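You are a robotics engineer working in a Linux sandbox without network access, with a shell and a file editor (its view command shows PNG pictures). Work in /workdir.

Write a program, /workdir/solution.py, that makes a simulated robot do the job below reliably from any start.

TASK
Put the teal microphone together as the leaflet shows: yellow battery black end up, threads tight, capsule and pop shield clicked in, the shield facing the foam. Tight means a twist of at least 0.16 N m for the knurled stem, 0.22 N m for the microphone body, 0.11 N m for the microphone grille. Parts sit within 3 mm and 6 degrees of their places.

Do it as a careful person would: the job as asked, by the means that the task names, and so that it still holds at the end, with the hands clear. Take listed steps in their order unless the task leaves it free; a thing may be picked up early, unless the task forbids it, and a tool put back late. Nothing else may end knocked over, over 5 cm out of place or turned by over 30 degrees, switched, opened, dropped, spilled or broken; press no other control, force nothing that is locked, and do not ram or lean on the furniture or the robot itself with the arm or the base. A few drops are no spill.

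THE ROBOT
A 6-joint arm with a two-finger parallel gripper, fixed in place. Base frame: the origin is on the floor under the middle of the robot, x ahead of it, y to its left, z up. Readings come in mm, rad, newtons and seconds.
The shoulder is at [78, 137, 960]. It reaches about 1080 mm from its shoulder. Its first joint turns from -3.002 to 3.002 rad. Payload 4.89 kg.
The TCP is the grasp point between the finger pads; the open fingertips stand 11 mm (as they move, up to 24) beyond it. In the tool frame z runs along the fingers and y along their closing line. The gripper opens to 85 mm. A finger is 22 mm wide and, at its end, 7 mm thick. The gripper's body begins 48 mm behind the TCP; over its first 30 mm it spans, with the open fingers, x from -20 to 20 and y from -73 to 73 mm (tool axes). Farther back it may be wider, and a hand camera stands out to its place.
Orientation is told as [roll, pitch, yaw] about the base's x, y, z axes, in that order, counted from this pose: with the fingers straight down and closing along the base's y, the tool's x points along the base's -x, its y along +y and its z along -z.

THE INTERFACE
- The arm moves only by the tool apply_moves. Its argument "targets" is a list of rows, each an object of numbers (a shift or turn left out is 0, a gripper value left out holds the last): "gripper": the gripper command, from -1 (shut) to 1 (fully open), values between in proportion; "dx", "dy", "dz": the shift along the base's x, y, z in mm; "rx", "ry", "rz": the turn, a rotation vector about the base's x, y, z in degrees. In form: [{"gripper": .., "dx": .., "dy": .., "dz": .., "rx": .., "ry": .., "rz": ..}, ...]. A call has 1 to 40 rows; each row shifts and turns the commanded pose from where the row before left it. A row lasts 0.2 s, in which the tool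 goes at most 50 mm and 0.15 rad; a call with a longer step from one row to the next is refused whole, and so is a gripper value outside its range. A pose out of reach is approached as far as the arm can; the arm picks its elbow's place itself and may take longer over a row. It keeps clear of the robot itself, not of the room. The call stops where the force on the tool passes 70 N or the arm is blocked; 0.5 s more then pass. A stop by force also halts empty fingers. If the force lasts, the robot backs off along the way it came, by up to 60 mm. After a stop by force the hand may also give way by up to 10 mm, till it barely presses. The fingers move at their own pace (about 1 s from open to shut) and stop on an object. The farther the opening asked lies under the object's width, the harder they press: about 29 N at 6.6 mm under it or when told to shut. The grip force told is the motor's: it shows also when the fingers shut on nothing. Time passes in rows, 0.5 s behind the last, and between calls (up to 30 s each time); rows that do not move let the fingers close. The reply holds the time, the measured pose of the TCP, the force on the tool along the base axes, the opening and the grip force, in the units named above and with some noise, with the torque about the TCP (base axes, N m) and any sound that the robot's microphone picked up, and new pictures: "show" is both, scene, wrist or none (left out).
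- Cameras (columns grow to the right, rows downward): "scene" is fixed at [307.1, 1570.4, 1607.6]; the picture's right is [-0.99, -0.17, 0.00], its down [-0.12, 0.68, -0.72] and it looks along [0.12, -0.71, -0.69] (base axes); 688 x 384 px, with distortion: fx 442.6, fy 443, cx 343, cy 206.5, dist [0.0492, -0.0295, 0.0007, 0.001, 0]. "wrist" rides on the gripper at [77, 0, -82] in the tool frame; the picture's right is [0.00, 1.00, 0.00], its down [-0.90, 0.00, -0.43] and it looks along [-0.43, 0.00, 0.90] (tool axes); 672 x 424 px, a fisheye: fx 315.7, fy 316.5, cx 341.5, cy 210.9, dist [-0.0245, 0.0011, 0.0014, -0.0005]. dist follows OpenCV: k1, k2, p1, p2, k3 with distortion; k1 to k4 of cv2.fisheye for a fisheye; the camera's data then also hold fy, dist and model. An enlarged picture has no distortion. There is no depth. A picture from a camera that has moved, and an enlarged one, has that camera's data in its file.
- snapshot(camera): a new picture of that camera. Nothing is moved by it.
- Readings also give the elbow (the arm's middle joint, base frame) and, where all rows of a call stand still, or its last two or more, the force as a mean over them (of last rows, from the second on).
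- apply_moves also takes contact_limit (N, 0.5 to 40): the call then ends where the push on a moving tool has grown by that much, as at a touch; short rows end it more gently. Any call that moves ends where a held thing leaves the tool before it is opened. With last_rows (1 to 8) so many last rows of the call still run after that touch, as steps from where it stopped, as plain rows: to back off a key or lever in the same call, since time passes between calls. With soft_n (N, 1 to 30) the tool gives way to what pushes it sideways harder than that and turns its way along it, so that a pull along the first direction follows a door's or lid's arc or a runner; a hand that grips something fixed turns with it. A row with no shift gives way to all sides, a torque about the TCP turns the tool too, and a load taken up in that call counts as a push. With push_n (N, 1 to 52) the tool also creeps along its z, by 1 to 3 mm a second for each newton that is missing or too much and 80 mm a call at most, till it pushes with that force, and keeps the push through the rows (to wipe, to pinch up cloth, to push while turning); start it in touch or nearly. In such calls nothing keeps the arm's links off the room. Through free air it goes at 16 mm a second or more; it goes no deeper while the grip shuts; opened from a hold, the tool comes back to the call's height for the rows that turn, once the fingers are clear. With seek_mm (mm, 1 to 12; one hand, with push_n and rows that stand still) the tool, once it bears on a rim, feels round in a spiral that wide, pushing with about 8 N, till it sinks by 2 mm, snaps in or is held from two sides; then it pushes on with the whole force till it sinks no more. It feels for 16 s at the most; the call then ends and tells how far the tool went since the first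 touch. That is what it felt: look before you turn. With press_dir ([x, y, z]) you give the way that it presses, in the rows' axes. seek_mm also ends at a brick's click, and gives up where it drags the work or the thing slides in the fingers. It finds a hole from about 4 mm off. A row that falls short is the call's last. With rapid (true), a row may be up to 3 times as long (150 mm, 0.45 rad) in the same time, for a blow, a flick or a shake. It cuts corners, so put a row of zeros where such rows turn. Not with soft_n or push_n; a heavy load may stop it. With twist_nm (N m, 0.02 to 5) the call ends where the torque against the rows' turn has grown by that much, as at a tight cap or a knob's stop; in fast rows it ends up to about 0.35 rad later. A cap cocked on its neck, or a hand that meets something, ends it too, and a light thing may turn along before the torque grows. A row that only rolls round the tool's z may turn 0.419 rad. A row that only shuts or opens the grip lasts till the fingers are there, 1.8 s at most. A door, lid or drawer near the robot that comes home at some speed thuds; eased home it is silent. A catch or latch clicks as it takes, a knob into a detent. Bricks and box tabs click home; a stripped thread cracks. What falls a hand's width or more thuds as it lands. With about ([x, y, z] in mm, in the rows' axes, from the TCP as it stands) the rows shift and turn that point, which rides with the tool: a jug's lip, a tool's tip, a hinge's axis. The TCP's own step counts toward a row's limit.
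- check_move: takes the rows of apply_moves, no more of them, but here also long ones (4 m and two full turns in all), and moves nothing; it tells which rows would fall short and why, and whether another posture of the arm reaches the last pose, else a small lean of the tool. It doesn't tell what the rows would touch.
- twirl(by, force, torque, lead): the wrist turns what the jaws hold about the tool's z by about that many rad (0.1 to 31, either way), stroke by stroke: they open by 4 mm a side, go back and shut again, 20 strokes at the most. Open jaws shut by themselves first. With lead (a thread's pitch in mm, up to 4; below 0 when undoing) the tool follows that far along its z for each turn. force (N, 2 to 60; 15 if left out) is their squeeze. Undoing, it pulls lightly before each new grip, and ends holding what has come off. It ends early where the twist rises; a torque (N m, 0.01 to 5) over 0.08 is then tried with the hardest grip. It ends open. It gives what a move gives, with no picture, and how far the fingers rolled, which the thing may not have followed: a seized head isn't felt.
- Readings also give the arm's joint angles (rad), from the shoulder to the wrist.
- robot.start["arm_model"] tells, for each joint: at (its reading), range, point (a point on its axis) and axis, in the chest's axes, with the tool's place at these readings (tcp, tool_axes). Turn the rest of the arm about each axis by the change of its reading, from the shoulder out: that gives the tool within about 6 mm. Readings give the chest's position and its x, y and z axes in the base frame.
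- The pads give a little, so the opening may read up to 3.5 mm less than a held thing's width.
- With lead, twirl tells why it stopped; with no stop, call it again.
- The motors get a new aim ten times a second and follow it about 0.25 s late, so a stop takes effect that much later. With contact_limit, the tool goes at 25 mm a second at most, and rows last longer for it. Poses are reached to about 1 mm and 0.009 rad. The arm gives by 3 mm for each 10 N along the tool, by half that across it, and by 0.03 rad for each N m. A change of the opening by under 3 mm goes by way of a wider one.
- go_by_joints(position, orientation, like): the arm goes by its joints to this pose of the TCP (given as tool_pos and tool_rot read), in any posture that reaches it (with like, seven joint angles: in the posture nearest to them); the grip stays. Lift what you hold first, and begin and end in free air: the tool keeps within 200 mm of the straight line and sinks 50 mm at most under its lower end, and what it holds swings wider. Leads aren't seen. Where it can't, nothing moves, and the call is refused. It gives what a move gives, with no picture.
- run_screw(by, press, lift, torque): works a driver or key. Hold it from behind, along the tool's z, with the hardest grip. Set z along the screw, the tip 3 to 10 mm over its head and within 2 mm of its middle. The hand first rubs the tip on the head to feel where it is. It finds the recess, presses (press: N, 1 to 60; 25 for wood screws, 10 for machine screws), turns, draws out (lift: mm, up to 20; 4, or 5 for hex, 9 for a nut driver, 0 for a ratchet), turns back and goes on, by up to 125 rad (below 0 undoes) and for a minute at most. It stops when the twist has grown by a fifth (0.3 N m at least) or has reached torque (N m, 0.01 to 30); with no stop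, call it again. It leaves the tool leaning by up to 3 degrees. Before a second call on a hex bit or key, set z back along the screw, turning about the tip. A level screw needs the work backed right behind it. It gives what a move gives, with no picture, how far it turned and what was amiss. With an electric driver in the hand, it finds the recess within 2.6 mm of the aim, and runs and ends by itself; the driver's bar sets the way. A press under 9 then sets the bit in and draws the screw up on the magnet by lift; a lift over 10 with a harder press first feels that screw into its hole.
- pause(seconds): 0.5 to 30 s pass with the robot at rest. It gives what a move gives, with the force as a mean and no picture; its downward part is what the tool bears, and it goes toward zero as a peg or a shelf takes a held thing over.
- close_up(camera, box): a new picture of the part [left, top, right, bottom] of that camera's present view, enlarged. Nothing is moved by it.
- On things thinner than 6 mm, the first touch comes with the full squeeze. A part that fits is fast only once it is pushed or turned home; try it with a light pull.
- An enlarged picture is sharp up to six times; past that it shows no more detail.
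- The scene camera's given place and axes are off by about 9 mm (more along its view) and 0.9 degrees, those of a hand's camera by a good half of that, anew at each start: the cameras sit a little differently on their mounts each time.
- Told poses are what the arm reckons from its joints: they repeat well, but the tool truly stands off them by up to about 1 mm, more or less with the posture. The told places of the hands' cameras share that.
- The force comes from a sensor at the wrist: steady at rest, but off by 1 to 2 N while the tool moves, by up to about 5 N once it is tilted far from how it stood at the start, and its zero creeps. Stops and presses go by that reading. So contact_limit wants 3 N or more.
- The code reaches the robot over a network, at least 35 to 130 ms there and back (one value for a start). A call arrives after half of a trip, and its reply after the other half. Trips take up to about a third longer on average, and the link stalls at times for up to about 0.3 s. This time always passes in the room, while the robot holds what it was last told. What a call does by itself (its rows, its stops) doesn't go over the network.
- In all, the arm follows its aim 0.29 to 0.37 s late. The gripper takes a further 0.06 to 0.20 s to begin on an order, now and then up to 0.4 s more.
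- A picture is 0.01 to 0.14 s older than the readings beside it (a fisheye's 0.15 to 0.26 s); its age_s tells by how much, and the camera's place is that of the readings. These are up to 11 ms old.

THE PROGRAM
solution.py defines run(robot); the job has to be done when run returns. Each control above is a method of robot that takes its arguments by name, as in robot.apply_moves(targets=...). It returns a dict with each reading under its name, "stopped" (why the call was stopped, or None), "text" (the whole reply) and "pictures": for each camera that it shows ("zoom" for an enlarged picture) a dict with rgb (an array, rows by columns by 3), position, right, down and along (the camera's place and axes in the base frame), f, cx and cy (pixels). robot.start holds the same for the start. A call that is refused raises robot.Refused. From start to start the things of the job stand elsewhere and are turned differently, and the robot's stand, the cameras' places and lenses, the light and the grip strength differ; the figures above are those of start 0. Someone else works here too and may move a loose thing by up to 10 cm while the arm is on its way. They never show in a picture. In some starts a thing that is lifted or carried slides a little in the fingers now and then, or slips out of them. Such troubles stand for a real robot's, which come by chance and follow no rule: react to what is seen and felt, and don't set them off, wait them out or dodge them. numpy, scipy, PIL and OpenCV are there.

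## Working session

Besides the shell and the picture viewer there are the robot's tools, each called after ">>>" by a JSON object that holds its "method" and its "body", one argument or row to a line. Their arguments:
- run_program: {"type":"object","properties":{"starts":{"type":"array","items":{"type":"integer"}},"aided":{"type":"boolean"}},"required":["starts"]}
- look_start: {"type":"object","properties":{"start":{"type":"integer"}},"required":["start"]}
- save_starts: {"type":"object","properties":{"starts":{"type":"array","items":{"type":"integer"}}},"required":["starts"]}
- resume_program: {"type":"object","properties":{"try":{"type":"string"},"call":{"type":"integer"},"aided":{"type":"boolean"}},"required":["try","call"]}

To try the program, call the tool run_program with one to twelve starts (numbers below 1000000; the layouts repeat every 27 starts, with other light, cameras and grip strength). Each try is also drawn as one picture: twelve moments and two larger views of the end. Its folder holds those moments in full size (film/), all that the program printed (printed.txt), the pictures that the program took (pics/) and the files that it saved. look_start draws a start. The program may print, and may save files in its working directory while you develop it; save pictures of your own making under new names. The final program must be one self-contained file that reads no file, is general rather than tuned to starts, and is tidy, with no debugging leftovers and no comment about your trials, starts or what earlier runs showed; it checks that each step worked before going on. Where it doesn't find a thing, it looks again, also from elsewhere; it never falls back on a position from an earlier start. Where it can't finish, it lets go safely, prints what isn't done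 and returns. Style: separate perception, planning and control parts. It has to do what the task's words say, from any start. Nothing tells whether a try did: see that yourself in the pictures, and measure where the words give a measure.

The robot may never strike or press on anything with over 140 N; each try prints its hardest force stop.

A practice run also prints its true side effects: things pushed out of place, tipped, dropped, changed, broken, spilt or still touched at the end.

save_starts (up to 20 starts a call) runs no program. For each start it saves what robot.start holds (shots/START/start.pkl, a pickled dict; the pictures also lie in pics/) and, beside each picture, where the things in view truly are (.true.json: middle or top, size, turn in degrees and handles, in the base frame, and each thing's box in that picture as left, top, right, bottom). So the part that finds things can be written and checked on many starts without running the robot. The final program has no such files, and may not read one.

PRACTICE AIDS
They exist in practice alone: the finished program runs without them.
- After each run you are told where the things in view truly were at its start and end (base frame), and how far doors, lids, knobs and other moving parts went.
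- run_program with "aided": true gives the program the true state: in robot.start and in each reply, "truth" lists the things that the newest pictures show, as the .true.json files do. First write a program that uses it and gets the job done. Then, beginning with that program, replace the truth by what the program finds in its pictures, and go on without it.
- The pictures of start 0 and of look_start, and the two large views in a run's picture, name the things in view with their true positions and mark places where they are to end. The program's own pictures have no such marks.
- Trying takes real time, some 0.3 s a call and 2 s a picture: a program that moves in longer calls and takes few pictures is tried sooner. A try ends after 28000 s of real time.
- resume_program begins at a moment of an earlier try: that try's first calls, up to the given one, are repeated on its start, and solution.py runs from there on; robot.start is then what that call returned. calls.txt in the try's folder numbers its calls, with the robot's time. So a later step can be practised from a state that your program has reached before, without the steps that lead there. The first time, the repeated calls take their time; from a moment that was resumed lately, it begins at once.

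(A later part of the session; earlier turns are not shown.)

```bash
cd /workdir; cat src/30_see.py
```

```text
# ======================================================================== perception

def told_camera(picture):
    axes = np.array([picture["right"], picture["down"], picture["along"]]).T
    return Pose(np.array(picture["position"], float), Rotation.from_matrix(axes).as_matrix())


def to_pixels(lens, points):
    """Where points, given in a camera's own axes, show in its picture."""
    x, y, z = np.moveaxis(points, -1, 0)
    radius = np.hypot(x, y) + 1e-9
    if lens.get("model") == "fisheye":
        angle = np.arctan2(radius, z)
        scale = angle * np.polyval([*lens["dist"][3::-1], 1], angle ** 2) / radius
    else:
        scale = 1 / np.maximum(z, 1.0)
        if lens.get("model") == "radial":
            scale = scale * np.polyval([*lens["dist"][1::-1], 1], np.minimum(radius * scale, 1.5) ** 2)
    return np.stack([lens["f"] * x * scale + lens["cx"], lens.get("fy", lens["f"]) * y * scale + lens["cy"]], axis=-1)


def sample(image, pixels):
    """The image's values at these pixels, 0 outside it."""
    flat = np.float32(np.clip(pixels, -9, 9999)).reshape(-1, 2)
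    padded = np.resize(flat, (len(flat) // 1024 + 1, 1024, 2))
    values = cv2.remap(image, padded, None, cv2.INTER_LINEAR).reshape(-1, *image.shape[2:])[:len(flat)]
    return values.reshape(*pixels.shape[:-1], *image.shape[2:])


# Ranges of brightness, red against green, and yellow against blue, all relative to the white desk.
COLOURS = {"desk": ((0.65, 1.15), (-0.004, 0.004), (-0.004, 0.004)),
           "black": ((0.0, 0.5), (-0.02, 0.02), (-0.03, 0.03)),
           "slate": ((0.15, 0.75), (-0.02, 0.01), (-0.03, 0.01)),
           "grey": ((0.38, 0.76), (-0.015, 0.015), (-0.03, 0.02)),
           "steel": ((0.4, 1.6), (-0.015, 0.015), (0.005, 0.04)),
           "white": ((0.5, 1.0), (-0.015, 0.03), (-0.02, 0.06)),
           "gold": ((0.2, 0.9), (0.02, 0.12), (0.10, 0.34)),
           "orange": ((0.25, 0.9), (0.19, 0.36), (0.19, 0.36)),
           "red": ((0.1, 0.6), (0.10, 0.36), (0.05, 0.18)),
           "teal": ((0.1, 0.8), (-0.24, -0.06), (-0.16, -0.02))}


class View:
    """One picture, with the camera's pose, and the hand (its pose and opening) if that may be in the way."""

    def __init__(self, picture, hand=None, white=None):
        self.lens = {key: picture[key] for key in ("f", "fy", "cx", "cy", "dist", "model") if key in picture}
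        self.told = self.camera = told_camera(picture)
        self.hand, self.screens = hand, []
        rgb = picture["rgb"].astype(np.float32)
        self.size = np.array(rgb.shape[1::-1])
        self.white = self.desk_colour(rgb) if white is None else white
        blur = 0.7 if "model" in picture else 1.4
        self.colour = cv2.GaussianBlur(rgb / self.white, (0, 0), blur)
        tone = np.sqrt(self.colour + 6 / self.white)
        gx, gy = (cv2.Scharr(tone, -1, dx, 1 - dx) * (blur / 32) for dx in (1, 0))
        self.slopes = np.dstack([gx, gy])
        power = (gx ** 2 + gy ** 2).sum(axis=2)
        self.floor = max(0.008, 3 * float(np.sqrt(np.percentile(power[::3, ::3], 35))))
        self.grain = np.dstack([(gx ** 2 - gy ** 2).sum(axis=2), 2 * (gx * gy).sum(axis=2)]) / (
            power + self.floor ** 2)[..., None]

    @staticmethod
    def desk_colour(rgb):
        """The desk is the large bright surface without colour; it sets white balance and exposure."""
        pixels = rgb[::4, ::4].reshape(-1, 3)
        level = pixels.mean(axis=1)
        plain = (np.ptp(pixels, axis=1) < 0.3 * level) & (level > 0.6 * np.percentile(level, 90))
        return np.median(pixels[plain] if plain.any() else pixels, axis=0) + 1

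    @cached_property
    def clear(self):
        """1 where the picture shows the room, 0 at its rim and on the hand."""
        mask = np.zeros(self.size[::-1], np.float32)
        cv2.circle(mask, (self.size // 2).tolist(), int(self.size[0] * (0.49 if "model" in self.lens else 1)), 1, -1)
        if self.hand:
            lattice = np.stack(np.meshgrid(*[np.linspace(0, 1, 6)] * 3), axis=-1).reshape(-1, 3)
            for low, high in hand_boxes(self.hand[1])[:7]:
                pixels = self.pixels(self.hand[0].out(low + lattice * (high - low)))
                cv2.fillConvexPoly(mask, cv2.convexHull(np.int32(np.clip(pixels, -3000, 3000))), 0)
        return mask

    def likeness(self, pixels, colour):
        """From 0 to 1, how well the picture at these pixels has that colour."""
        red, green, blue = np.moveaxis(sample(self.colour, pixels), -1, 0)
        total = red + green + blue
        shade = total / 3, (red - green) / (total + 0.15), ((red + green) / 2 - blue) / (total + 0.15)
        excess = sum(((value - np.clip(value, *span)) / slack) ** 2
                     for value, span, slack in zip(shade, COLOURS[colour], (0.06, 0.018, 0.02)))
        return np.exp(-excess / 2)

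    def pixels(self, points, camera=None):
        return to_pixels(self.lens, (camera or self.camera).into(points))

    def rays(self, pixels):
        """The directions in which these pixels of a fisheye picture look."""
        flat = (pixels - [self.lens["cx"], self.lens["cy"]]) / [self.lens["f"], self.lens["fy"]]
        angles = np.linspace(0, 1.6, 200)
        angle = np.interp(np.linalg.norm(flat, axis=1), angles * np.polyval([*self.lens["dist"][3::-1], 1], angles ** 2), angles)
        return np.c_[unit(flat) * np.sin(angle)[:, None], np.cos(angle)] @ self.camera.R.T

    def scale(self, point):
        """Pixels per mm near a point."""
        return self.lens["f"] / np.linalg.norm(point - self.camera.p)

    def shows(self, points):
        """Which points are in the frame and not behind the hand."""
        pixels = self.pixels(points)
        shown = ((pixels > 2) & (pixels < self.size - 3)).all(axis=-1) & (self.camera.into(points)[..., 2] > 20)
        if "model" in self.lens:
            shown &= np.abs(pixels - self.size / 2) ** 2 @ [1, 1] < (0.5 * self.size[0] - 6) ** 2
        if self.hand:
            tool, opening = self.hand
            eye = tool.into(self.camera.p)
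            rays = tool.into(points) - eye + 1e-9
            for box in hand_boxes(opening)[:7]:
                a, b = (box[0] - eye) / rays, (box[1] - eye) / rays
                shown &= np.minimum(a, b).max(axis=-1) > np.minimum(np.maximum(a, b).min(axis=-1), 1.0)
        for part, place in self.screens:
            shown &= ~part.hides(place.into(points), place.into(self.camera.p))
        return shown

    def outline(self, part, place, fineness=14):
        """Points (in the part's axes) on the part's edges as seen from here, and their normals in the picture."""
        eye = place.into(self.camera.p)
        points, tangents = (np.vstack(group) for group in zip(*(solid.edges(eye, fineness) for solid in part.solids)))
        free = ~part.hides(points, eye)
        points, tangents = points[free], tangents[free]
        along = unit(self.pixels(place.out(points + 0.1 * tangents)) - self.pixels(place.out(points)))
        return points, along[:, ::-1] * [1, -1]

    def edge_support(self, pixels, normals):
        """For each pixel, from -1 to 1, how well an edge in the picture runs across its normal."""
        doubled = np.stack([normals[:, 0] ** 2 - normals[:, 1] ** 2, 2 * normals[:, 0] * normals[:, 1]], axis=-1)
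        return (sample(self.grain, pixels) * doubled).sum(axis=-1)

    def colour_match(self, part, place, shifts):
        """For each shift of a part, how well the picture has its colours; small patches count for more."""
        points, normals, colours = part.patches
        eye = place.into(self.camera.p)
        facing = (unit(eye - points) * normals).sum(axis=1)
        facing *= (facing > 0.3) & ~part.hides(points + 0.3 * normals, eye)
        total, weight = np.zeros(len(shifts)), 1e-6
        for colour in sorted(set(colours[facing > 0])):
            chosen = (facing > 0) & (colours == colour)
            pixels = self.pixels(place.out(points[chosen]) + shifts[:, None])
            share = facing[chosen] * sample(self.clear, pixels) / np.sqrt(facing[chosen].sum())
            total += (self.likeness(pixels, colour) * share).sum(axis=1)
            weight += share.sum(axis=1)
        return total / weight

    def evidence(self, part, place, shifts):
        """For each shift of a part, how well its edges and colours match, and how much of it is in view."""
        points, normals = self.outline(part, place, fineness=6)
        pixels = self.pixels(place.out(points) + shifts[:, None])
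        clear = sample(self.clear, pixels)
        edges = (self.edge_support(pixels, normals) * clear).sum(axis=1) / (clear.sum(axis=1) + 1)
        return np.maximum(edges, 0) * self.colour_match(part, place, shifts), clear.mean(axis=1) ** 2

    def nearest_edges(self, pixels, normals, reach):
        """For each pixel, the place of the best edge within `reach` pixels along its normal, and a weight."""
        steps = np.linspace(-reach, reach, 2 * int(reach) + 7)
        slopes = sample(self.slopes, pixels[:, None] + steps[:, None] * normals[:, None])
        strength = np.linalg.norm(slopes[..., :3] * normals[:, None, :1] + slopes[..., 3:] * normals[:, None, 1:], axis=2)
        left, middle, right = strength[:, :-2], strength[:, 1:-1], strength[:, 2:]
        merit = middle / (middle + 2 * self.floor) * ((middle >= left) & (middle > right))
        best = np.argmax(merit * (1 - 0.6 * (steps[1:-1] / reach) ** 2), axis=1)
        left, middle, right, merit = (v[np.arange(len(best)), best] for v in (left, middle, right, merit))
        between = np.clip(0.5 * (left - right) / (left - 2 * middle + right - 1e-9), -0.5, 0.5)
        return pixels + (steps[best + 1] + between * (steps[1] - steps[0]))[:, None] * normals, merit


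def fit_edges(sights, spread, reaches=(2.0, 1.0, 0.7)):
    """Finds the parameters that lay model edges on picture edges.

    sights(parameters) lists (view, camera pose, part, part's place); `spread` is how far each parameter is
    expected to stand from 0. Gives the parameters and the share of the edges that were then found in place.
    """
    spread = np.array(spread, float)
    x = np.zeros(len(spread))
    for reach in reaches:
        matches = []
        for view, camera, part, place in sights(x * spread):
            view.camera = camera
            points, normals = view.outline(part, place)
            shown = view.shows(place.out(points))
            points, normals, scale = points[shown], normals[shown], view.scale(place.out(UP * part.height / 2))
            found, merit = view.nearest_edges(view.pixels(place.out(points)), normals, max(1.5, reach * scale))
            matches.append((points, normals, found, merit, max(0.25 * scale, 0.4)))

        def misses(x):
            return np.concatenate([((view.pixels(place.out(points), camera) - found) * normals).sum(axis=1) / tolerance
                                   for (view, camera, _, place), (points, normals, found, _, tolerance)
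                                   in zip(sights(x * spread), matches)])

        merits = np.concatenate([match[3] for match in matches])
        if len(merits) < 12:
            return x * spread, 0.0
        for _ in range(5):
            miss = misses(x)
            weights = merits / (1 + (miss / reach) ** 2)
            slope = np.array([misses(x + step) - miss for step in 1e-3 * np.eye(len(x))]).T / 1e-3
            x = x - np.linalg.solve(slope.T @ (slope * weights[:, None]) + np.eye(len(x)), slope.T @ (weights * miss) + x)
    return x * spread, float(np.mean((np.abs(misses(x)) < 2) & (merits > 0.25)))


def best_shift(views, part, place, shifts):
    """Of these shifts of a part, the one with the most edge support, and that support."""
    total, count = 0.0, 0
    for view in views:
        points, normals = view.outline(part, place)
        points = place.out(points)
        shown = view.shows(points)
        total = total + view.edge_support(view.pixels(points[shown] + shifts[:, None]), normals[shown]).sum(axis=1)
        count += shown.sum()
    best = np.argmax(total)
    return shifts[best], total[best] / max(count, 20)


def grid(first, second, span, step):
    """Shifts within `span` along two directions."""
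    a, b = np.meshgrid(*[np.arange(-span, span + step / 2, step)] * 2)
    return np.outer(a, first) + np.outer(b, second)


EAST, NORTH = np.eye(3)[:2]


def fit_pose(views, part, place, shifts, turns=(), pivot=None, reaches=(2.0, 1.0, 0.7)):
    """Fits a part's pose to the edges in the views; gives the pose and the share of edges found in place.

    It may shift along the rows of `shifts` and turn about those of `turns`, by about their length.
    """
    freedom = np.array([np.r_[shift, 0, 0, 0] for shift in shifts] + [np.r_[0, 0, 0, spin] for spin in turns])
    pivot = place.out(part.middle) if pivot is None else pivot

    def moved(x):
        change = x @ freedom
        return place.turned(change[3:], pivot).shifted(change[:3])

    x, share = fit_edges(lambda x: [(v, v.camera, part, moved(x)) for v in views], np.ones(len(freedom)), reaches)
    return moved(x), share


def fit_level(views, part, place, span):
    """Fits a part's place at a known height, within `span` of the given one."""
    place = place.shifted(best_shift(views, part, place, grid(EAST, NORTH, span, max(0.5, span / 24)))[0])
    return fit_pose(views, part, place, [3 * EAST, 3 * NORTH])


def fit_shield(views, place):
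    """Fits the pop shield as it stands, leaning a little, in its holder."""
    disc, tries = place.out(UP * DISC_HEIGHT), []
    for yaw in np.arange(-12, 13, 3) * DEG:
        turned = place.turned(UP * yaw, disc)
        shift, support = best_shift(views, SHIELD, turned, grid(EAST, NORTH, 6, 1))
        tries.append((support, turned.shifted(shift)))
    return fit_pose(views, SHIELD, max(tries, key=lambda item: item[0])[1], [3 * EAST, 3 * NORTH, UP],
                    [0.04 * EAST, 0.04 * NORTH, 0.05 * UP], disc, (5, 3, 2, 1, 0.7))


def fit_held(view, part, place):
    """Fits a part between the fingers, where it may have slid or pivoted."""
    tool = view.hand[0]
    x, y, z = tool.R.T
    shifts, tries = [3 * x, 3 * z, 0.4 * y], []
    for pitch in (0, -0.06, 0.06, -0.14, 0.14):
        pitched = place.turned(pitch * y, tool.p)
        shift, support = best_shift([view], part, pitched, grid(x, z, 14, 1))
        tries.append((support - 0.2 * abs(pitch), pitched.shifted(shift)))
    fits = [fit_pose([view], part, guess, shifts, [0.05 * y, 0.008 * x, 0.008 * z], tool.p, (3, 2, 1, 0.7, 0.5))
            for guess in (place, max(tries, key=lambda item: item[0])[1])]
    fitted, share = max(fits, key=lambda fit: fit[1])
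    if part is not SHIELD and fitted.axis @ place.axis > np.cos(2 * DEG):
        return fit_pose([view], part, place.shifted(fitted.out(part.middle) - place.out(part.middle)), shifts)
    return fitted, share


def find_socket(views, foot):
    """The place of the brass socket on the foot, and the share of its edges that were found."""
    middle = Pose(foot.p + UP * SOCKET.seat)
    shifts = SOCKET_RADIUS * headings(np.arange(0, 360, 1.5) * DEG)
    scores = sum(view.colour_match(SOCKET, middle, shifts) for view in views)
    return fit_level(views, SOCKET, middle.shifted(shifts[np.argmax(scores)]), 5)


def calibrate(views, foot):
    """Finds the wrist camera's mounting error (in its own axes) and the foot's place from views all round it."""
    rim = foot.out(FOOT.cloud)
    fits = [(view, *fit_level([view], FOOT, foot, 24)) for view in views if view.shows(rim).mean() > 0.6]
    sightings = [(view, unit(view.camera.into(place.out(FOOT.middle)))) for view, place, share in fits if share > 0.5]
    if len(sightings) < 3:
        raise Trouble("the foot shows in too few pictures")

    def unpack(x):
        return Pose(x[:3], turn(x[3:6])), foot.shifted(x[6:])

    def gaps(x):
        error, place = unpack(x * spread)
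        rays = [unit((view.told @ error).into(place.out(FOOT.middle))) - ray for view, ray in sightings]
        return np.r_[np.concatenate(rays) / 0.002, x]

    def sights(x):
        error, place = unpack(rough + x)
        return [(view, view.told @ error, FOOT, place) for view, _ in sightings]

    spread = np.array([4, 4, 4, 0.008, 0.008, 0.008, 15, 15, 10])
    rough = least_squares(gaps, np.zeros(9), loss="soft_l1").x * spread
    error, place = unpack(rough + fit_edges(sights, spread, (2.5, 1.5, 1.0, 0.7))[0])
    for view in views:
        view.camera = view.told @ error
    return error, place


def stances(part, point):
    """The ways in which a part may stand at this point of the desk."""
    if part is SHIELD:
        return [Pose(point + UP * HOLDER_FLOOR, turn(UP * yaw)) for yaw in np.arange(0, 180, 20) * DEG]
    return [Pose(point)]


def search(views, part, poses, span, count=4):
    """The likeliest places of a part, each with its score: one of the poses, shifted by up to `span`."""
    step = float(np.clip(1.5 / max(view.scale(poses[0].p) for view in views), 2.0, 6.0))
    cell, found = grid(EAST, NORTH, 30, step), []
    for offset, stance in product(grid(EAST, NORTH, 60 * np.ceil(span / 60 - 0.5), 60), poses):
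        if np.linalg.norm(offset) > span + 40:
            continue
        tile, hint, seen = stance.shifted(offset), 0.0, 1e-3
        for view in views:
            pixels = view.pixels(tile.out(part.core) + cell[:, None])
            clear = sample(view.clear, pixels)
            hint, seen = hint + (view.likeness(pixels, part.tint) * clear).sum(axis=1), seen + clear.sum(axis=1)
        shifts = cell[hint / seen > 0.4]
        if len(shifts):
            matches, weights = np.array([view.evidence(part, tile, shifts) for view in views]).transpose(1, 0, 2)
            scores = (matches * weights).sum(axis=0) / (weights.sum(axis=0) + 0.15)
            found.append((float(scores.max()), tile.shifted(shifts[np.argmax(scores)])))
    best = []
    for score, place in sorted(found, key=lambda item: -item[0]):
        if all(apart(place.out(part.middle), other.out(part.middle)) > part.radius + 8 for _, other in best):
            best.append((score, place))
    return best[:count]


def relief(view, partner, desk):
    """Points on the edges of whatever stands on the desk, by stereo between two wide views a short way apart."""
    window = grid(*np.eye(2), 3.6, 1.8)
    usable = [cv2.erode(v.clear, np.ones((11, 11)), borderValue=0) for v in (view, partner)]
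    marked = (np.linalg.norm(view.slopes, axis=2) > 1.5 * view.floor) & (usable[0] > 0)
    pixels = 2.0 * np.argwhere(marked[::2, ::2])[:, ::-1]
    rays = view.rays(pixels)

    def patches(source, middles):
        tone = np.sqrt(sample(source.colour, middles[:, None] + window) + 0.03)
        return (tone - tone.mean(axis=1, keepdims=True)).reshape(len(middles), -1)

    pattern = patches(view, pixels)
    step = 0.7 / (view.lens["f"] * np.linalg.norm(view.camera.p - partner.camera.p))
    nearness = np.arange(1 / 1800, 1 / 120, step)
    costs = np.empty((len(nearness), len(pixels)))
    for cost, value in zip(costs, nearness):
        there = partner.pixels(view.camera.p + rays / value)
        other = patches(partner, there)
        cost[:] = ((pattern - other) ** 2).sum(axis=1) / (pattern ** 2 + other ** 2 + 1e-5).sum(axis=1)
        cost[sample(usable[1], there) < 1] = 1
    best = np.clip(costs.argmin(axis=0), 1, len(costs) - 2)
    low, middle, high = (costs[best + i, np.arange(len(best))] for i in (-1, 0, 1))
    rival = np.where(np.abs(np.arange(len(costs))[:, None] - best) > 4, costs, 1).min(axis=0)
    sure = (middle < 0.15) & (rival > 1.5 * middle + 0.06) & (np.maximum(low, high) < 1)
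    between = np.clip((low - high) / (2 * (low - 2 * middle + high) + 1e-6), -0.5, 0.5)
    points = (view.camera.p + rays / (nearness[best] + between * step)[:, None])[sure]
    return points[points[:, 2] > desk + 12]


def solid_points(points, views):
    """Drops the points that stand alone or through which some view sees the bare desk."""
    for view in views:
        pixels = view.pixels(points)
        busy = cv2.dilate(np.linalg.norm(view.slopes, axis=2), np.ones((5, 5)))
        bare = (sample(busy, pixels) < view.floor) & (view.likeness(pixels, "desk") > 0.7)
        points = points[~(bare & (sample(view.clear, pixels) > 0))]
    return points[cKDTree(points).query_ball_point(points, 10.0, return_length=True) >= 8]


def work_areas(view, middle):
    """Where the room camera sees parts: first the places that have the most other parts near them."""
    groups = [search([view], part, stances(part, middle), 1000, 2) for part in (FOOT, FOAM, BODY, MOUNT, CAPSULE)]

    def merit(match):
        near = [max([s for s, p in group if apart(p.p, match[1].p) < 400], default=0) for group in groups]
        return match[0] + sum(near)

    return [place.p for score, place in sorted(sum(groups, []), key=merit, reverse=True) if score > 0.2]


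def overlaps(part, place, things):
    """Whether a part at this place would stand in one of the things (parts with their places)."""
    def girth(thing):
        return 8.0 if thing is SHIELD else thing.radius
    return any(apart(place.out(part.middle), there.out(other.middle)) < 0.75 * (girth(part) + girth(other))
               for other, there in things if other is not part)


def find_parts(views, foot):
    """The places of the loose parts round the foot; where two matches overlap, the better one counts."""
    matches = [(score, part, place) for part in ORDER
               for score, place in search(views, part, stances(part, foot.p), 450)]
    places = {}
    for score, part, place in sorted(matches, key=lambda match: -match[0]):
        if score > 0.14 and part not in places and not overlaps(part, place, [(FOOT, foot), *places.items()]):
            places[part] = fit_shield(views, place)[0] if part is SHIELD else place
    return places


def other_things(pairs, things, desk):
    """Points on all that stands on the desk apart from the known things, from stereo pairs."""
    points = np.vstack([relief(view, partner, desk) for pair in pairs for view, partner in (pair, pair[::-1])])
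    points = solid_points(points, [view for pair in pairs for view in pair])
    known = cKDTree(np.vstack([place.out(part.cloud) for part, place in things]))
    points = points[known.query(points)[0] > 14]
    return points[np.unique(np.round(points / 5), axis=0, return_index=True)[1]]


class Eyes:
    """Takes pictures with the wrist camera and measures parts in them."""

    def __init__(self, arm):
        self.arm, self.lens = arm, arm.robot.start["pictures"]["wrist"]
        self.white, self.error = None, Pose(np.zeros(3))

    def view(self, picture):
        view = View(picture, (self.arm.pose, self.arm.opening), self.white)
        view.camera = view.told @ self.error
        return view

    def wide(self):
        return self.view(self.arm.snapshot())

    def close(self, points, margin):
        """An enlarged view of these points with `margin` mm to spare."""
        local = (self.arm.pose @ self.arm.mount @ self.error).into(points)
        pixels, size = to_pixels(self.lens, local), np.array(self.lens["rgb"].shape[1::-1])
        half = np.ptp(pixels, axis=0).max() / 2 + margin * self.lens["f"] / np.linalg.norm(local, axis=1).mean()
        half = np.clip(half, 30, size.min() / 2 - 2)
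        middle = np.clip((pixels.min(axis=0) + pixels.max(axis=0)) / 2, half, size - half)
        return self.view(self.arm.close_up([*(middle - half), *(middle + half)]))

    def confirm(self, part, place, span, things=()):
        """The exact place of a part that is within `span` of the given one, or None if it is not there."""
        view = self.close(place.out(part.cloud), span + 5)
        view.screens = [(other, there) for other, there in things if other is not part]
        place, share = fit_shield([view], place) if part is SHIELD else fit_level([view], part, place, span)
        return place if self.convincing(view, part, place, share) else None

    @staticmethod
    def convincing(view, part, place, share):
        return share > 0.55 and view.colour_match(part, place, np.zeros((1, 3)))[0] > 0.45
```

```bash
cd /workdir; cat src/40_plan.py src/50_ctrl.py
```

```text
# ======================================================================== planning

class Reach:
    """Where the arm can go, worked out from the model that the robot gives of itself."""
    SPARE, ROLL = 10.0, 2.9

    def __init__(self, start):
        model = start["arm_model"]
        chest = Pose(np.array(start["chest position"]), np.array(start["chest axes"]).T)
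        point, across = chest.out(model["point"]), chest.R @ model["axis"][1]
        tcp, tool_z = chest.out(model["tcp"]), chest.R @ model["tool_axes"][2]
        self.base = point[0]
        self.length = sum(np.linalg.norm(np.cross(point[b] - point[a], across)) for a, b in ((1, 3), (3, 4)))
        self.offset = (point[5] - point[0]) @ across
        self.hand = (tcp - point[5]) @ tool_z
        self.wrist = np.linalg.norm(tcp - self.hand * tool_z - point[5])

    def solve(self, pose):
        """The length that the arm has to spare, the first and last joints' angles, and the wrist's joints."""
        centre = pose.p - self.hand * pose.axis
        swing = bearing(centre - self.base) - np.arcsin(min(1.0, self.offset / apart(centre, self.base)))
        across = heading(swing + np.pi / 2)
        ahead = unit(np.cross(pose.axis, across))
        bend = centre - self.wrist * ahead
        forearm_end = bend - self.offset * across
        spare = self.length - np.linalg.norm(forearm_end - self.base)
        roll = np.arctan2(pose.R[:, 1] @ ahead, -pose.R[:, 0] @ ahead)
        return spare, swing, roll, np.array([centre, bend, forearm_end])

    def reaches(self, pose):
        spare, _, roll, _ = self.solve(pose)
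        return spare > self.SPARE and abs(roll) < self.ROLL

    def yaw(self, pose):
        """The tool's yaw, counted on as the last joint winds."""
        _, swing, roll, _ = self.solve(pose)
        return swing - roll + wrap(bearing(pose.R[:, 1]) - np.pi / 2 - swing + roll)

    def outward(self, point):
        return bearing(point - self.base)

    def between(self, a, b):
        """Poses along the straight way from a to b that never wind the last joint past its end."""
        yaws = self.yaw(a), self.yaw(b)
        first, last = (turn(-UP * yaw) @ pose.R for yaw, pose in zip(yaws, (a, b)))
        tip = Rotation.from_matrix(last @ first.T).as_rotvec()
        angle = abs(yaws[1] - yaws[0]) + np.linalg.norm(tip)
        count = int(max(np.linalg.norm(b.p - a.p) / 35, angle / 0.14)) + 1
        return [Pose(a.p + t * (b.p - a.p), turn(UP * (yaws[0] + t * (yaws[1] - yaws[0]))) @ turn(t * tip) @ first)
                for t in np.arange(1, count + 1) / count]


def box_distance(boxes, points):
    """The least distance between any of the boxes and any of the points."""
    outside = np.maximum(np.maximum(boxes[:, None, 0] - points, points - boxes[:, None, 1]), 0)
    return float(np.sqrt((outside ** 2).sum(axis=2).min())) if len(points) else np.inf


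class Space:
    """The free space over the desk, given points on everything that stands there."""
    AMPLE, WRIST_RADIUS = 40.0, 65.0

    def __init__(self, reach, desk, points):
        self.reach, self.desk, self.points = reach, desk, points

    def clearance(self, pose, opening, load=None):
        """The room around the hand and its load (a part and its pose in tool axes); below 0 if out of reach."""
        if not self.reach.reaches(pose):
            return -1.0
        boxes = hand_boxes(opening)
        rise = pose.p[2] + np.minimum(boxes[2:, 0] * pose.R[2], boxes[2:, 1] * pose.R[2]).sum(axis=1) - self.desk
        local = pose.into(self.points)
        local = local[(np.abs(local[:, :2]) < 150).all(axis=1) & (local[:, 2] < 70)]
        room = [self.AMPLE, rise.min(), box_distance(boxes, local)]
        high = self.points[self.points[:, 2] > self.desk + 100]
        if len(high):
            joints = self.reach.solve(pose)[3]
            room.append(np.linalg.norm(high[:, None] - joints, axis=2).min() - self.WRIST_RADIUS)
        if load:
            part, held = load
            local = (pose @ held).into(self.points)
            aside = np.hypot(local[:, 0], local[:, 1]) - part.radius
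            beyond = np.abs(local[:, 2] - part.height / 2) - part.height / 2
            room.append(np.hypot(np.maximum(aside, 0), np.maximum(beyond, 0)).min(initial=np.inf))
        return max(0.0, min(room))

    def shaft(self, pose, opening, rise):
        """The least room on the way straight up from a pose."""
        return min(self.clearance(pose.shifted(UP * z), opening) for z in np.linspace(0, rise, int(rise / 30) + 2))

    def route(self, start, goal, opening, load=None):
        """A way up, across and down with room all along: the lowest one, drawn in toward the arm if need be."""
        ends = [self.clearance(pose, opening, load) for pose in (start, goal)]
        wanted = min(25.0, 0.8 * min(ends))
        best, most = None, -1.0
        for inward in (0, 60, 130, 220):
            for z in max(start.p[2], goal.p[2]) + np.array([0, 30, 60, 100, 150, 200, 270]):
                corners = [Pose(np.r_[end.p[:2], z] - inward * heading(self.reach.outward(end.p)), end.R)
                           for end in (start, goal)]
                stops = [start, *corners, goal]
                way = [pose for a, b in zip(stops, stops[1:]) if np.abs(a.p - b.p).max() + np.abs(a.R - b.R).max() > 1e-4
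                       for pose in self.reach.between(a, b)]
                room = self.AMPLE
                for pose in way[:-1]:
                    room = min(room, self.clearance(pose, opening, load))
                    if room <= most:
                        break
                if room >= max(wanted, 3.0):
                    return way
                if room > most:
                    best, most = way, room
        if most < 3.0:
            raise Trouble("there is no free way for the hand")
        return best


def grip_pose(part, place, yaw, tilt):
    """The tool's pose that takes an upright part at this place."""
    axes = tool_axes(yaw, tilt)
    lowest = 11 * abs(np.sin(tilt)) + 12 * np.cos(tilt)
    pad = place.out(UP * (part.tips + lowest))
    return Pose(pad - axes[:, 2] * (fingertip(part.width) - 12), axes)


def aligned(tool, part, held, seat):
    """The pose nearest to the tool's that has the held part upright at its seat, the shield facing the right way."""
    place = tool @ held
    spin = unit(np.cross(place.axis, UP)) * place.lean
    if part is SHIELD:
        spin = spin + UP * wrap(2 * (bearing(seat.R[:, 0]) - bearing(place.R[:, 0]))) / 2
    return tool.turned(spin, place.p).shifted(seat.p - place.p)


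@dataclass
class Bench:
    """What is known about the desk: the microphone as far as it is built, the loose parts and other things."""
    foot: Pose
    socket: Pose
    others: np.ndarray = field(default_factory=lambda: np.zeros((0, 3)))
    loose: dict = field(default_factory=dict)
    mounted: list = field(default_factory=list)

    @property
    def desk(self):
        return self.foot.p[2]

    def seat(self, part, above=0.0):
        if part is SHIELD:
            return Pose(self.socket.p + UP * (part.seat - SOCKET.seat + above),
                        turn(UP * bearing(self.socket.p - self.foot.p)))
        return self.foot.shifted(UP * (part.seat + above))

    def stack(self):
        return [(FOOT, self.foot), (SOCKET, self.socket)] + [(part, self.seat(part)) for part in self.mounted]

    def things(self):
        return self.stack() + list(self.loose.items())

    def move_foot(self, place):
        self.foot, self.socket = place, self.socket.shifted(place.p - self.foot.p)


class Planner:
    """Chooses poses of the hand that are in reach and keep clear of everything on the bench."""
    YAWS = np.arange(160, -161, -8) * DEG
    ENOUGH = 20.0

    def __init__(self, reach, mount):
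        self.reach, self.mount, self.bench = reach, mount, None

    def space(self, *without):
        if self.bench is None:
            return Space(self.reach, USUAL_DESK, np.zeros((0, 3)))
        clouds = [place.out(part.cloud) for part, place in self.bench.things() if part not in without]
        return Space(self.reach, self.bench.desk, np.vstack([self.bench.others, *clouds]))

    def lookout(self, point, height, yaw, tilt):
        """A pose with the camera `height` above a point, or as near to that as the arm gets."""
        axes, inward = tool_axes(yaw, tilt), -heading(self.reach.outward(point))
        poses = (Pose(point + UP * height + back * inward - axes @ self.mount.p, axes) for back in range(0, 600, 15))
        return next((pose for pose in poses if self.reach.reaches(pose)), None)

    def stereo_stations(self, foot):
        """Pairs of poses over and beside the foot: first looking down, then looking out across the desk."""
        yaw = self.reach.outward(foot.p)
        out, along = heading(yaw), heading(yaw + np.pi / 2)
        down = [(side, 430, -10 * DEG, 30, 40) for side in (-230, 0, 230)]
        across = [(side, 450, 22 * DEG, 12, 26) for side in (230, 0, -230)]
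        for side, height, tilt, back, aside in down + across:
            first = self.lookout(foot.p + side * along - 30 * out, height, yaw, tilt)
            yield first, first.shifted(-back * out - aside * np.copysign(1, side) * along)

    def near_views(self):
        """Poses close over the foot from different sides."""
        space, foot = self.space(), self.bench.foot.p
        for yaw, height, tilt in ((100, 170, 0), (50, 75, 0), (0, 110, 25), (-50, 170, 0), (-100, 75, 0)):
            options = (Pose(foot + UP * (height + more) - back * heading(self.reach.outward(foot)),
                            tool_axes(self.reach.outward(foot) + yaw * DEG, tilt * DEG))
                       for more in (0, 40, 90) for back in (0, 40))
            yield from islice((pose for pose in options if space.shaft(pose, MAX_OPENING, 200) > 15), 1)

    @staticmethod
    def opening(part):
        return min(MAX_OPENING, part.width + 18)

    @staticmethod
    def release(part):
        return part.width + (7 if part is SHIELD else 12)

    def pick(self, part):
        """The pose for taking a loose part such that it can be mounted in the same grip."""
        place, space = self.bench.loose[part], self.space(part)
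        outward, options = self.reach.outward(place.p), []
        for tilt in np.array((30, 22, 38) if part is SHIELD else (0, 15, 30, -15)) * DEG:
            yaws = bearing(place.R[:, 0]) + np.array([-0.5, 0.5]) * np.pi if part is SHIELD else outward + self.YAWS
            grips = [grip_pose(part, place, yaw, tilt) for yaw in yaws]
            there = min(10.0, self.setting(part, grips[0].inverse() @ place)[0])
            for yaw, grip in zip(yaws, grips):
                room = min(self.ENOUGH, space.shaft(grip, self.opening(part), part.height - part.tips + 90))
                awkward = abs(wrap(yaw - outward)) + (len(options) // 2 if part is SHIELD else 6 * abs(tilt))
                options.append((min(room, there) >= 2, room + there - awkward, grip))
        free, _, grip = max(options, key=lambda option: option[:2])
        if not free:
            raise Trouble(f"there is no room to take the {part.name}")
        return grip

    def setting(self, part, held):
        """The room for the hand, and its pose, as it brings a held part to its seat."""
        bench = self.bench
        seat = bench.seat(part, part.thread)
        space = self.space(part) if part is SHIELD else self.space(part, *bench.mounted)
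        outward = self.reach.outward(seat.p)
        if part is SHIELD:
            poses = [seat.turned(UP * yaw, seat.p) @ held.inverse() for yaw in (0, np.pi)]
        else:
            plain = seat @ held.inverse()
            poses = [plain.turned(UP * (outward + yaw + np.pi / 2 - bearing(plain.R[:, 1])), seat.p) for yaw in self.YAWS]
        rooms = [min(self.ENOUGH, space.shaft(pose, self.release(part) - 3, part.mouth - part.seat + 25)) for pose in poses]
        if part.thread:
            rooms = [min(rooms[i:i + 6]) if i + 6 <= len(rooms) else -1 for i in range(len(rooms))]
        return max(zip(rooms, poses), key=lambda option: option[0] - abs(self.reach.yaw(option[1]) - outward))

    def stroke(self, part):
        """The longest free run of poses that turns a part clockwise on its thread."""
        seat = self.bench.seat(part, part.thread / 2)
        space, runs = self.space(part, *self.bench.mounted), []
        for tilt in np.array((0, 12, 24)) * DEG:
            poses = [grip_pose(part, seat, self.reach.outward(seat.p) + yaw, tilt) for yaw in self.YAWS]
            free = [space.shaft(pose, self.release(part), part.height) > 9 for pose in poses]
            for good, run in groupby(zip(free, poses), key=lambda item: item[0]):
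                run = [pose for _, pose in run]
                runs += [(min(len(run), 14) - 12 * tilt, len(run), run)] if good else []
        run = max(runs, key=lambda item: item[:2], default=(0, 0, []))[2]
        if len(run) < 5:
            raise Trouble(f"there is no room to turn the {part.name}")
        return run


# ======================================================================== control

class Arm:
    """Moves the robot and keeps its latest readings."""

    def __init__(self, robot):
        self.robot = robot
        self.read(robot.start)
        self.aim = self.pose
        self.mount = self.pose.inverse() @ told_camera(robot.start["pictures"]["wrist"])

    def read(self, reply):
        self.pose = Pose(np.array(reply["tool_pos"]),
                         Rotation.from_euler("xyz", reply["tool_rot"]).as_matrix() @ FINGERS_DOWN)
        self.force, self.torque = np.array(reply["contact_force"]), np.array(reply["torque"])
        self.opening, self.stopped = reply["grip_width"], reply["stopped"]
        self.heard = " ".join(line for line in reply["text"].splitlines() if line.startswith("heard"))

    def follow(self, way, opening=None, rest=0, **limits):
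        """Runs through the poses, one row each, then `rest` rows at a standstill. Tells whether it got to the end."""
        rows = []
        for before, after in zip([self.aim, *way], way):
            step = np.r_[after.p - before.p, Rotation.from_matrix(after.R @ before.R.T).as_rotvec(degrees=True)]
            rows.append(dict(zip(("dx", "dy", "dz", "rx", "ry", "rz"), step.tolist())))
        rows += [{"dx": 0.0} for _ in range(max(rest, not rows))]
        if opening is not None:
            rows[0]["gripper"] = float(np.clip(2 * opening / MAX_OPENING - 1, -1, 1))
        for first in range(0, len(rows), 40):
            try:
                self.read(self.robot.apply_moves(targets=rows[first:first + 40], **limits))
            except self.robot.Refused as refusal:
                self.aim = self.pose
                raise Trouble(f"a move was refused: {refusal}") from refusal
            if self.stopped or "push_n" in limits:
                self.aim = self.pose
                return False
        self.aim = way[-1] if way else self.aim
        return True

    def go(self, goal, pace=35.0, **options):
        """A short straight move of `pace` mm a row."""
        start = self.aim
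        spin = Rotation.from_matrix(goal.R @ start.R.T).as_rotvec()
        count = int(max(np.linalg.norm(goal.p - start.p) / pace, np.linalg.norm(spin) / 0.12)) + 1
        return self.follow([Pose(start.p + t * (goal.p - start.p), turn(t * spin) @ start.R)
                            for t in np.arange(1, count + 1) / count], **options)

    def go_exactly(self, goal, **options):
        """Like go, but counted from where the tool is read to be, which takes out the play in the joints."""
        self.aim = self.pose
        return self.go(goal, **options)

    def rise(self, height, **options):
        return self.go(self.aim.shifted(UP * height), **options)

    def press(self, force, rows=3, **options):
        """Pushes straight down with this force."""
        self.follow([], rest=rows, push_n=force, press_dir=[0, 0, -1], **options)

    def set_opening(self, opening):
        self.follow([], opening=opening)

    def wait(self, seconds):
        self.read(self.robot.pause(seconds=seconds))

    def twist(self, point):
        """The torque on the tool about the vertical through this point."""
        return float(self.torque[2] + np.cross(self.pose.p - point, self.force)[2] / 1000)

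    def snapshot(self, camera="wrist"):
        return self.robot.snapshot(camera=camera)["pictures"][camera]

    def close_up(self, box):
        return self.robot.close_up(camera="wrist", box=[int(round(v)) for v in box])["pictures"]["zoom"]
```

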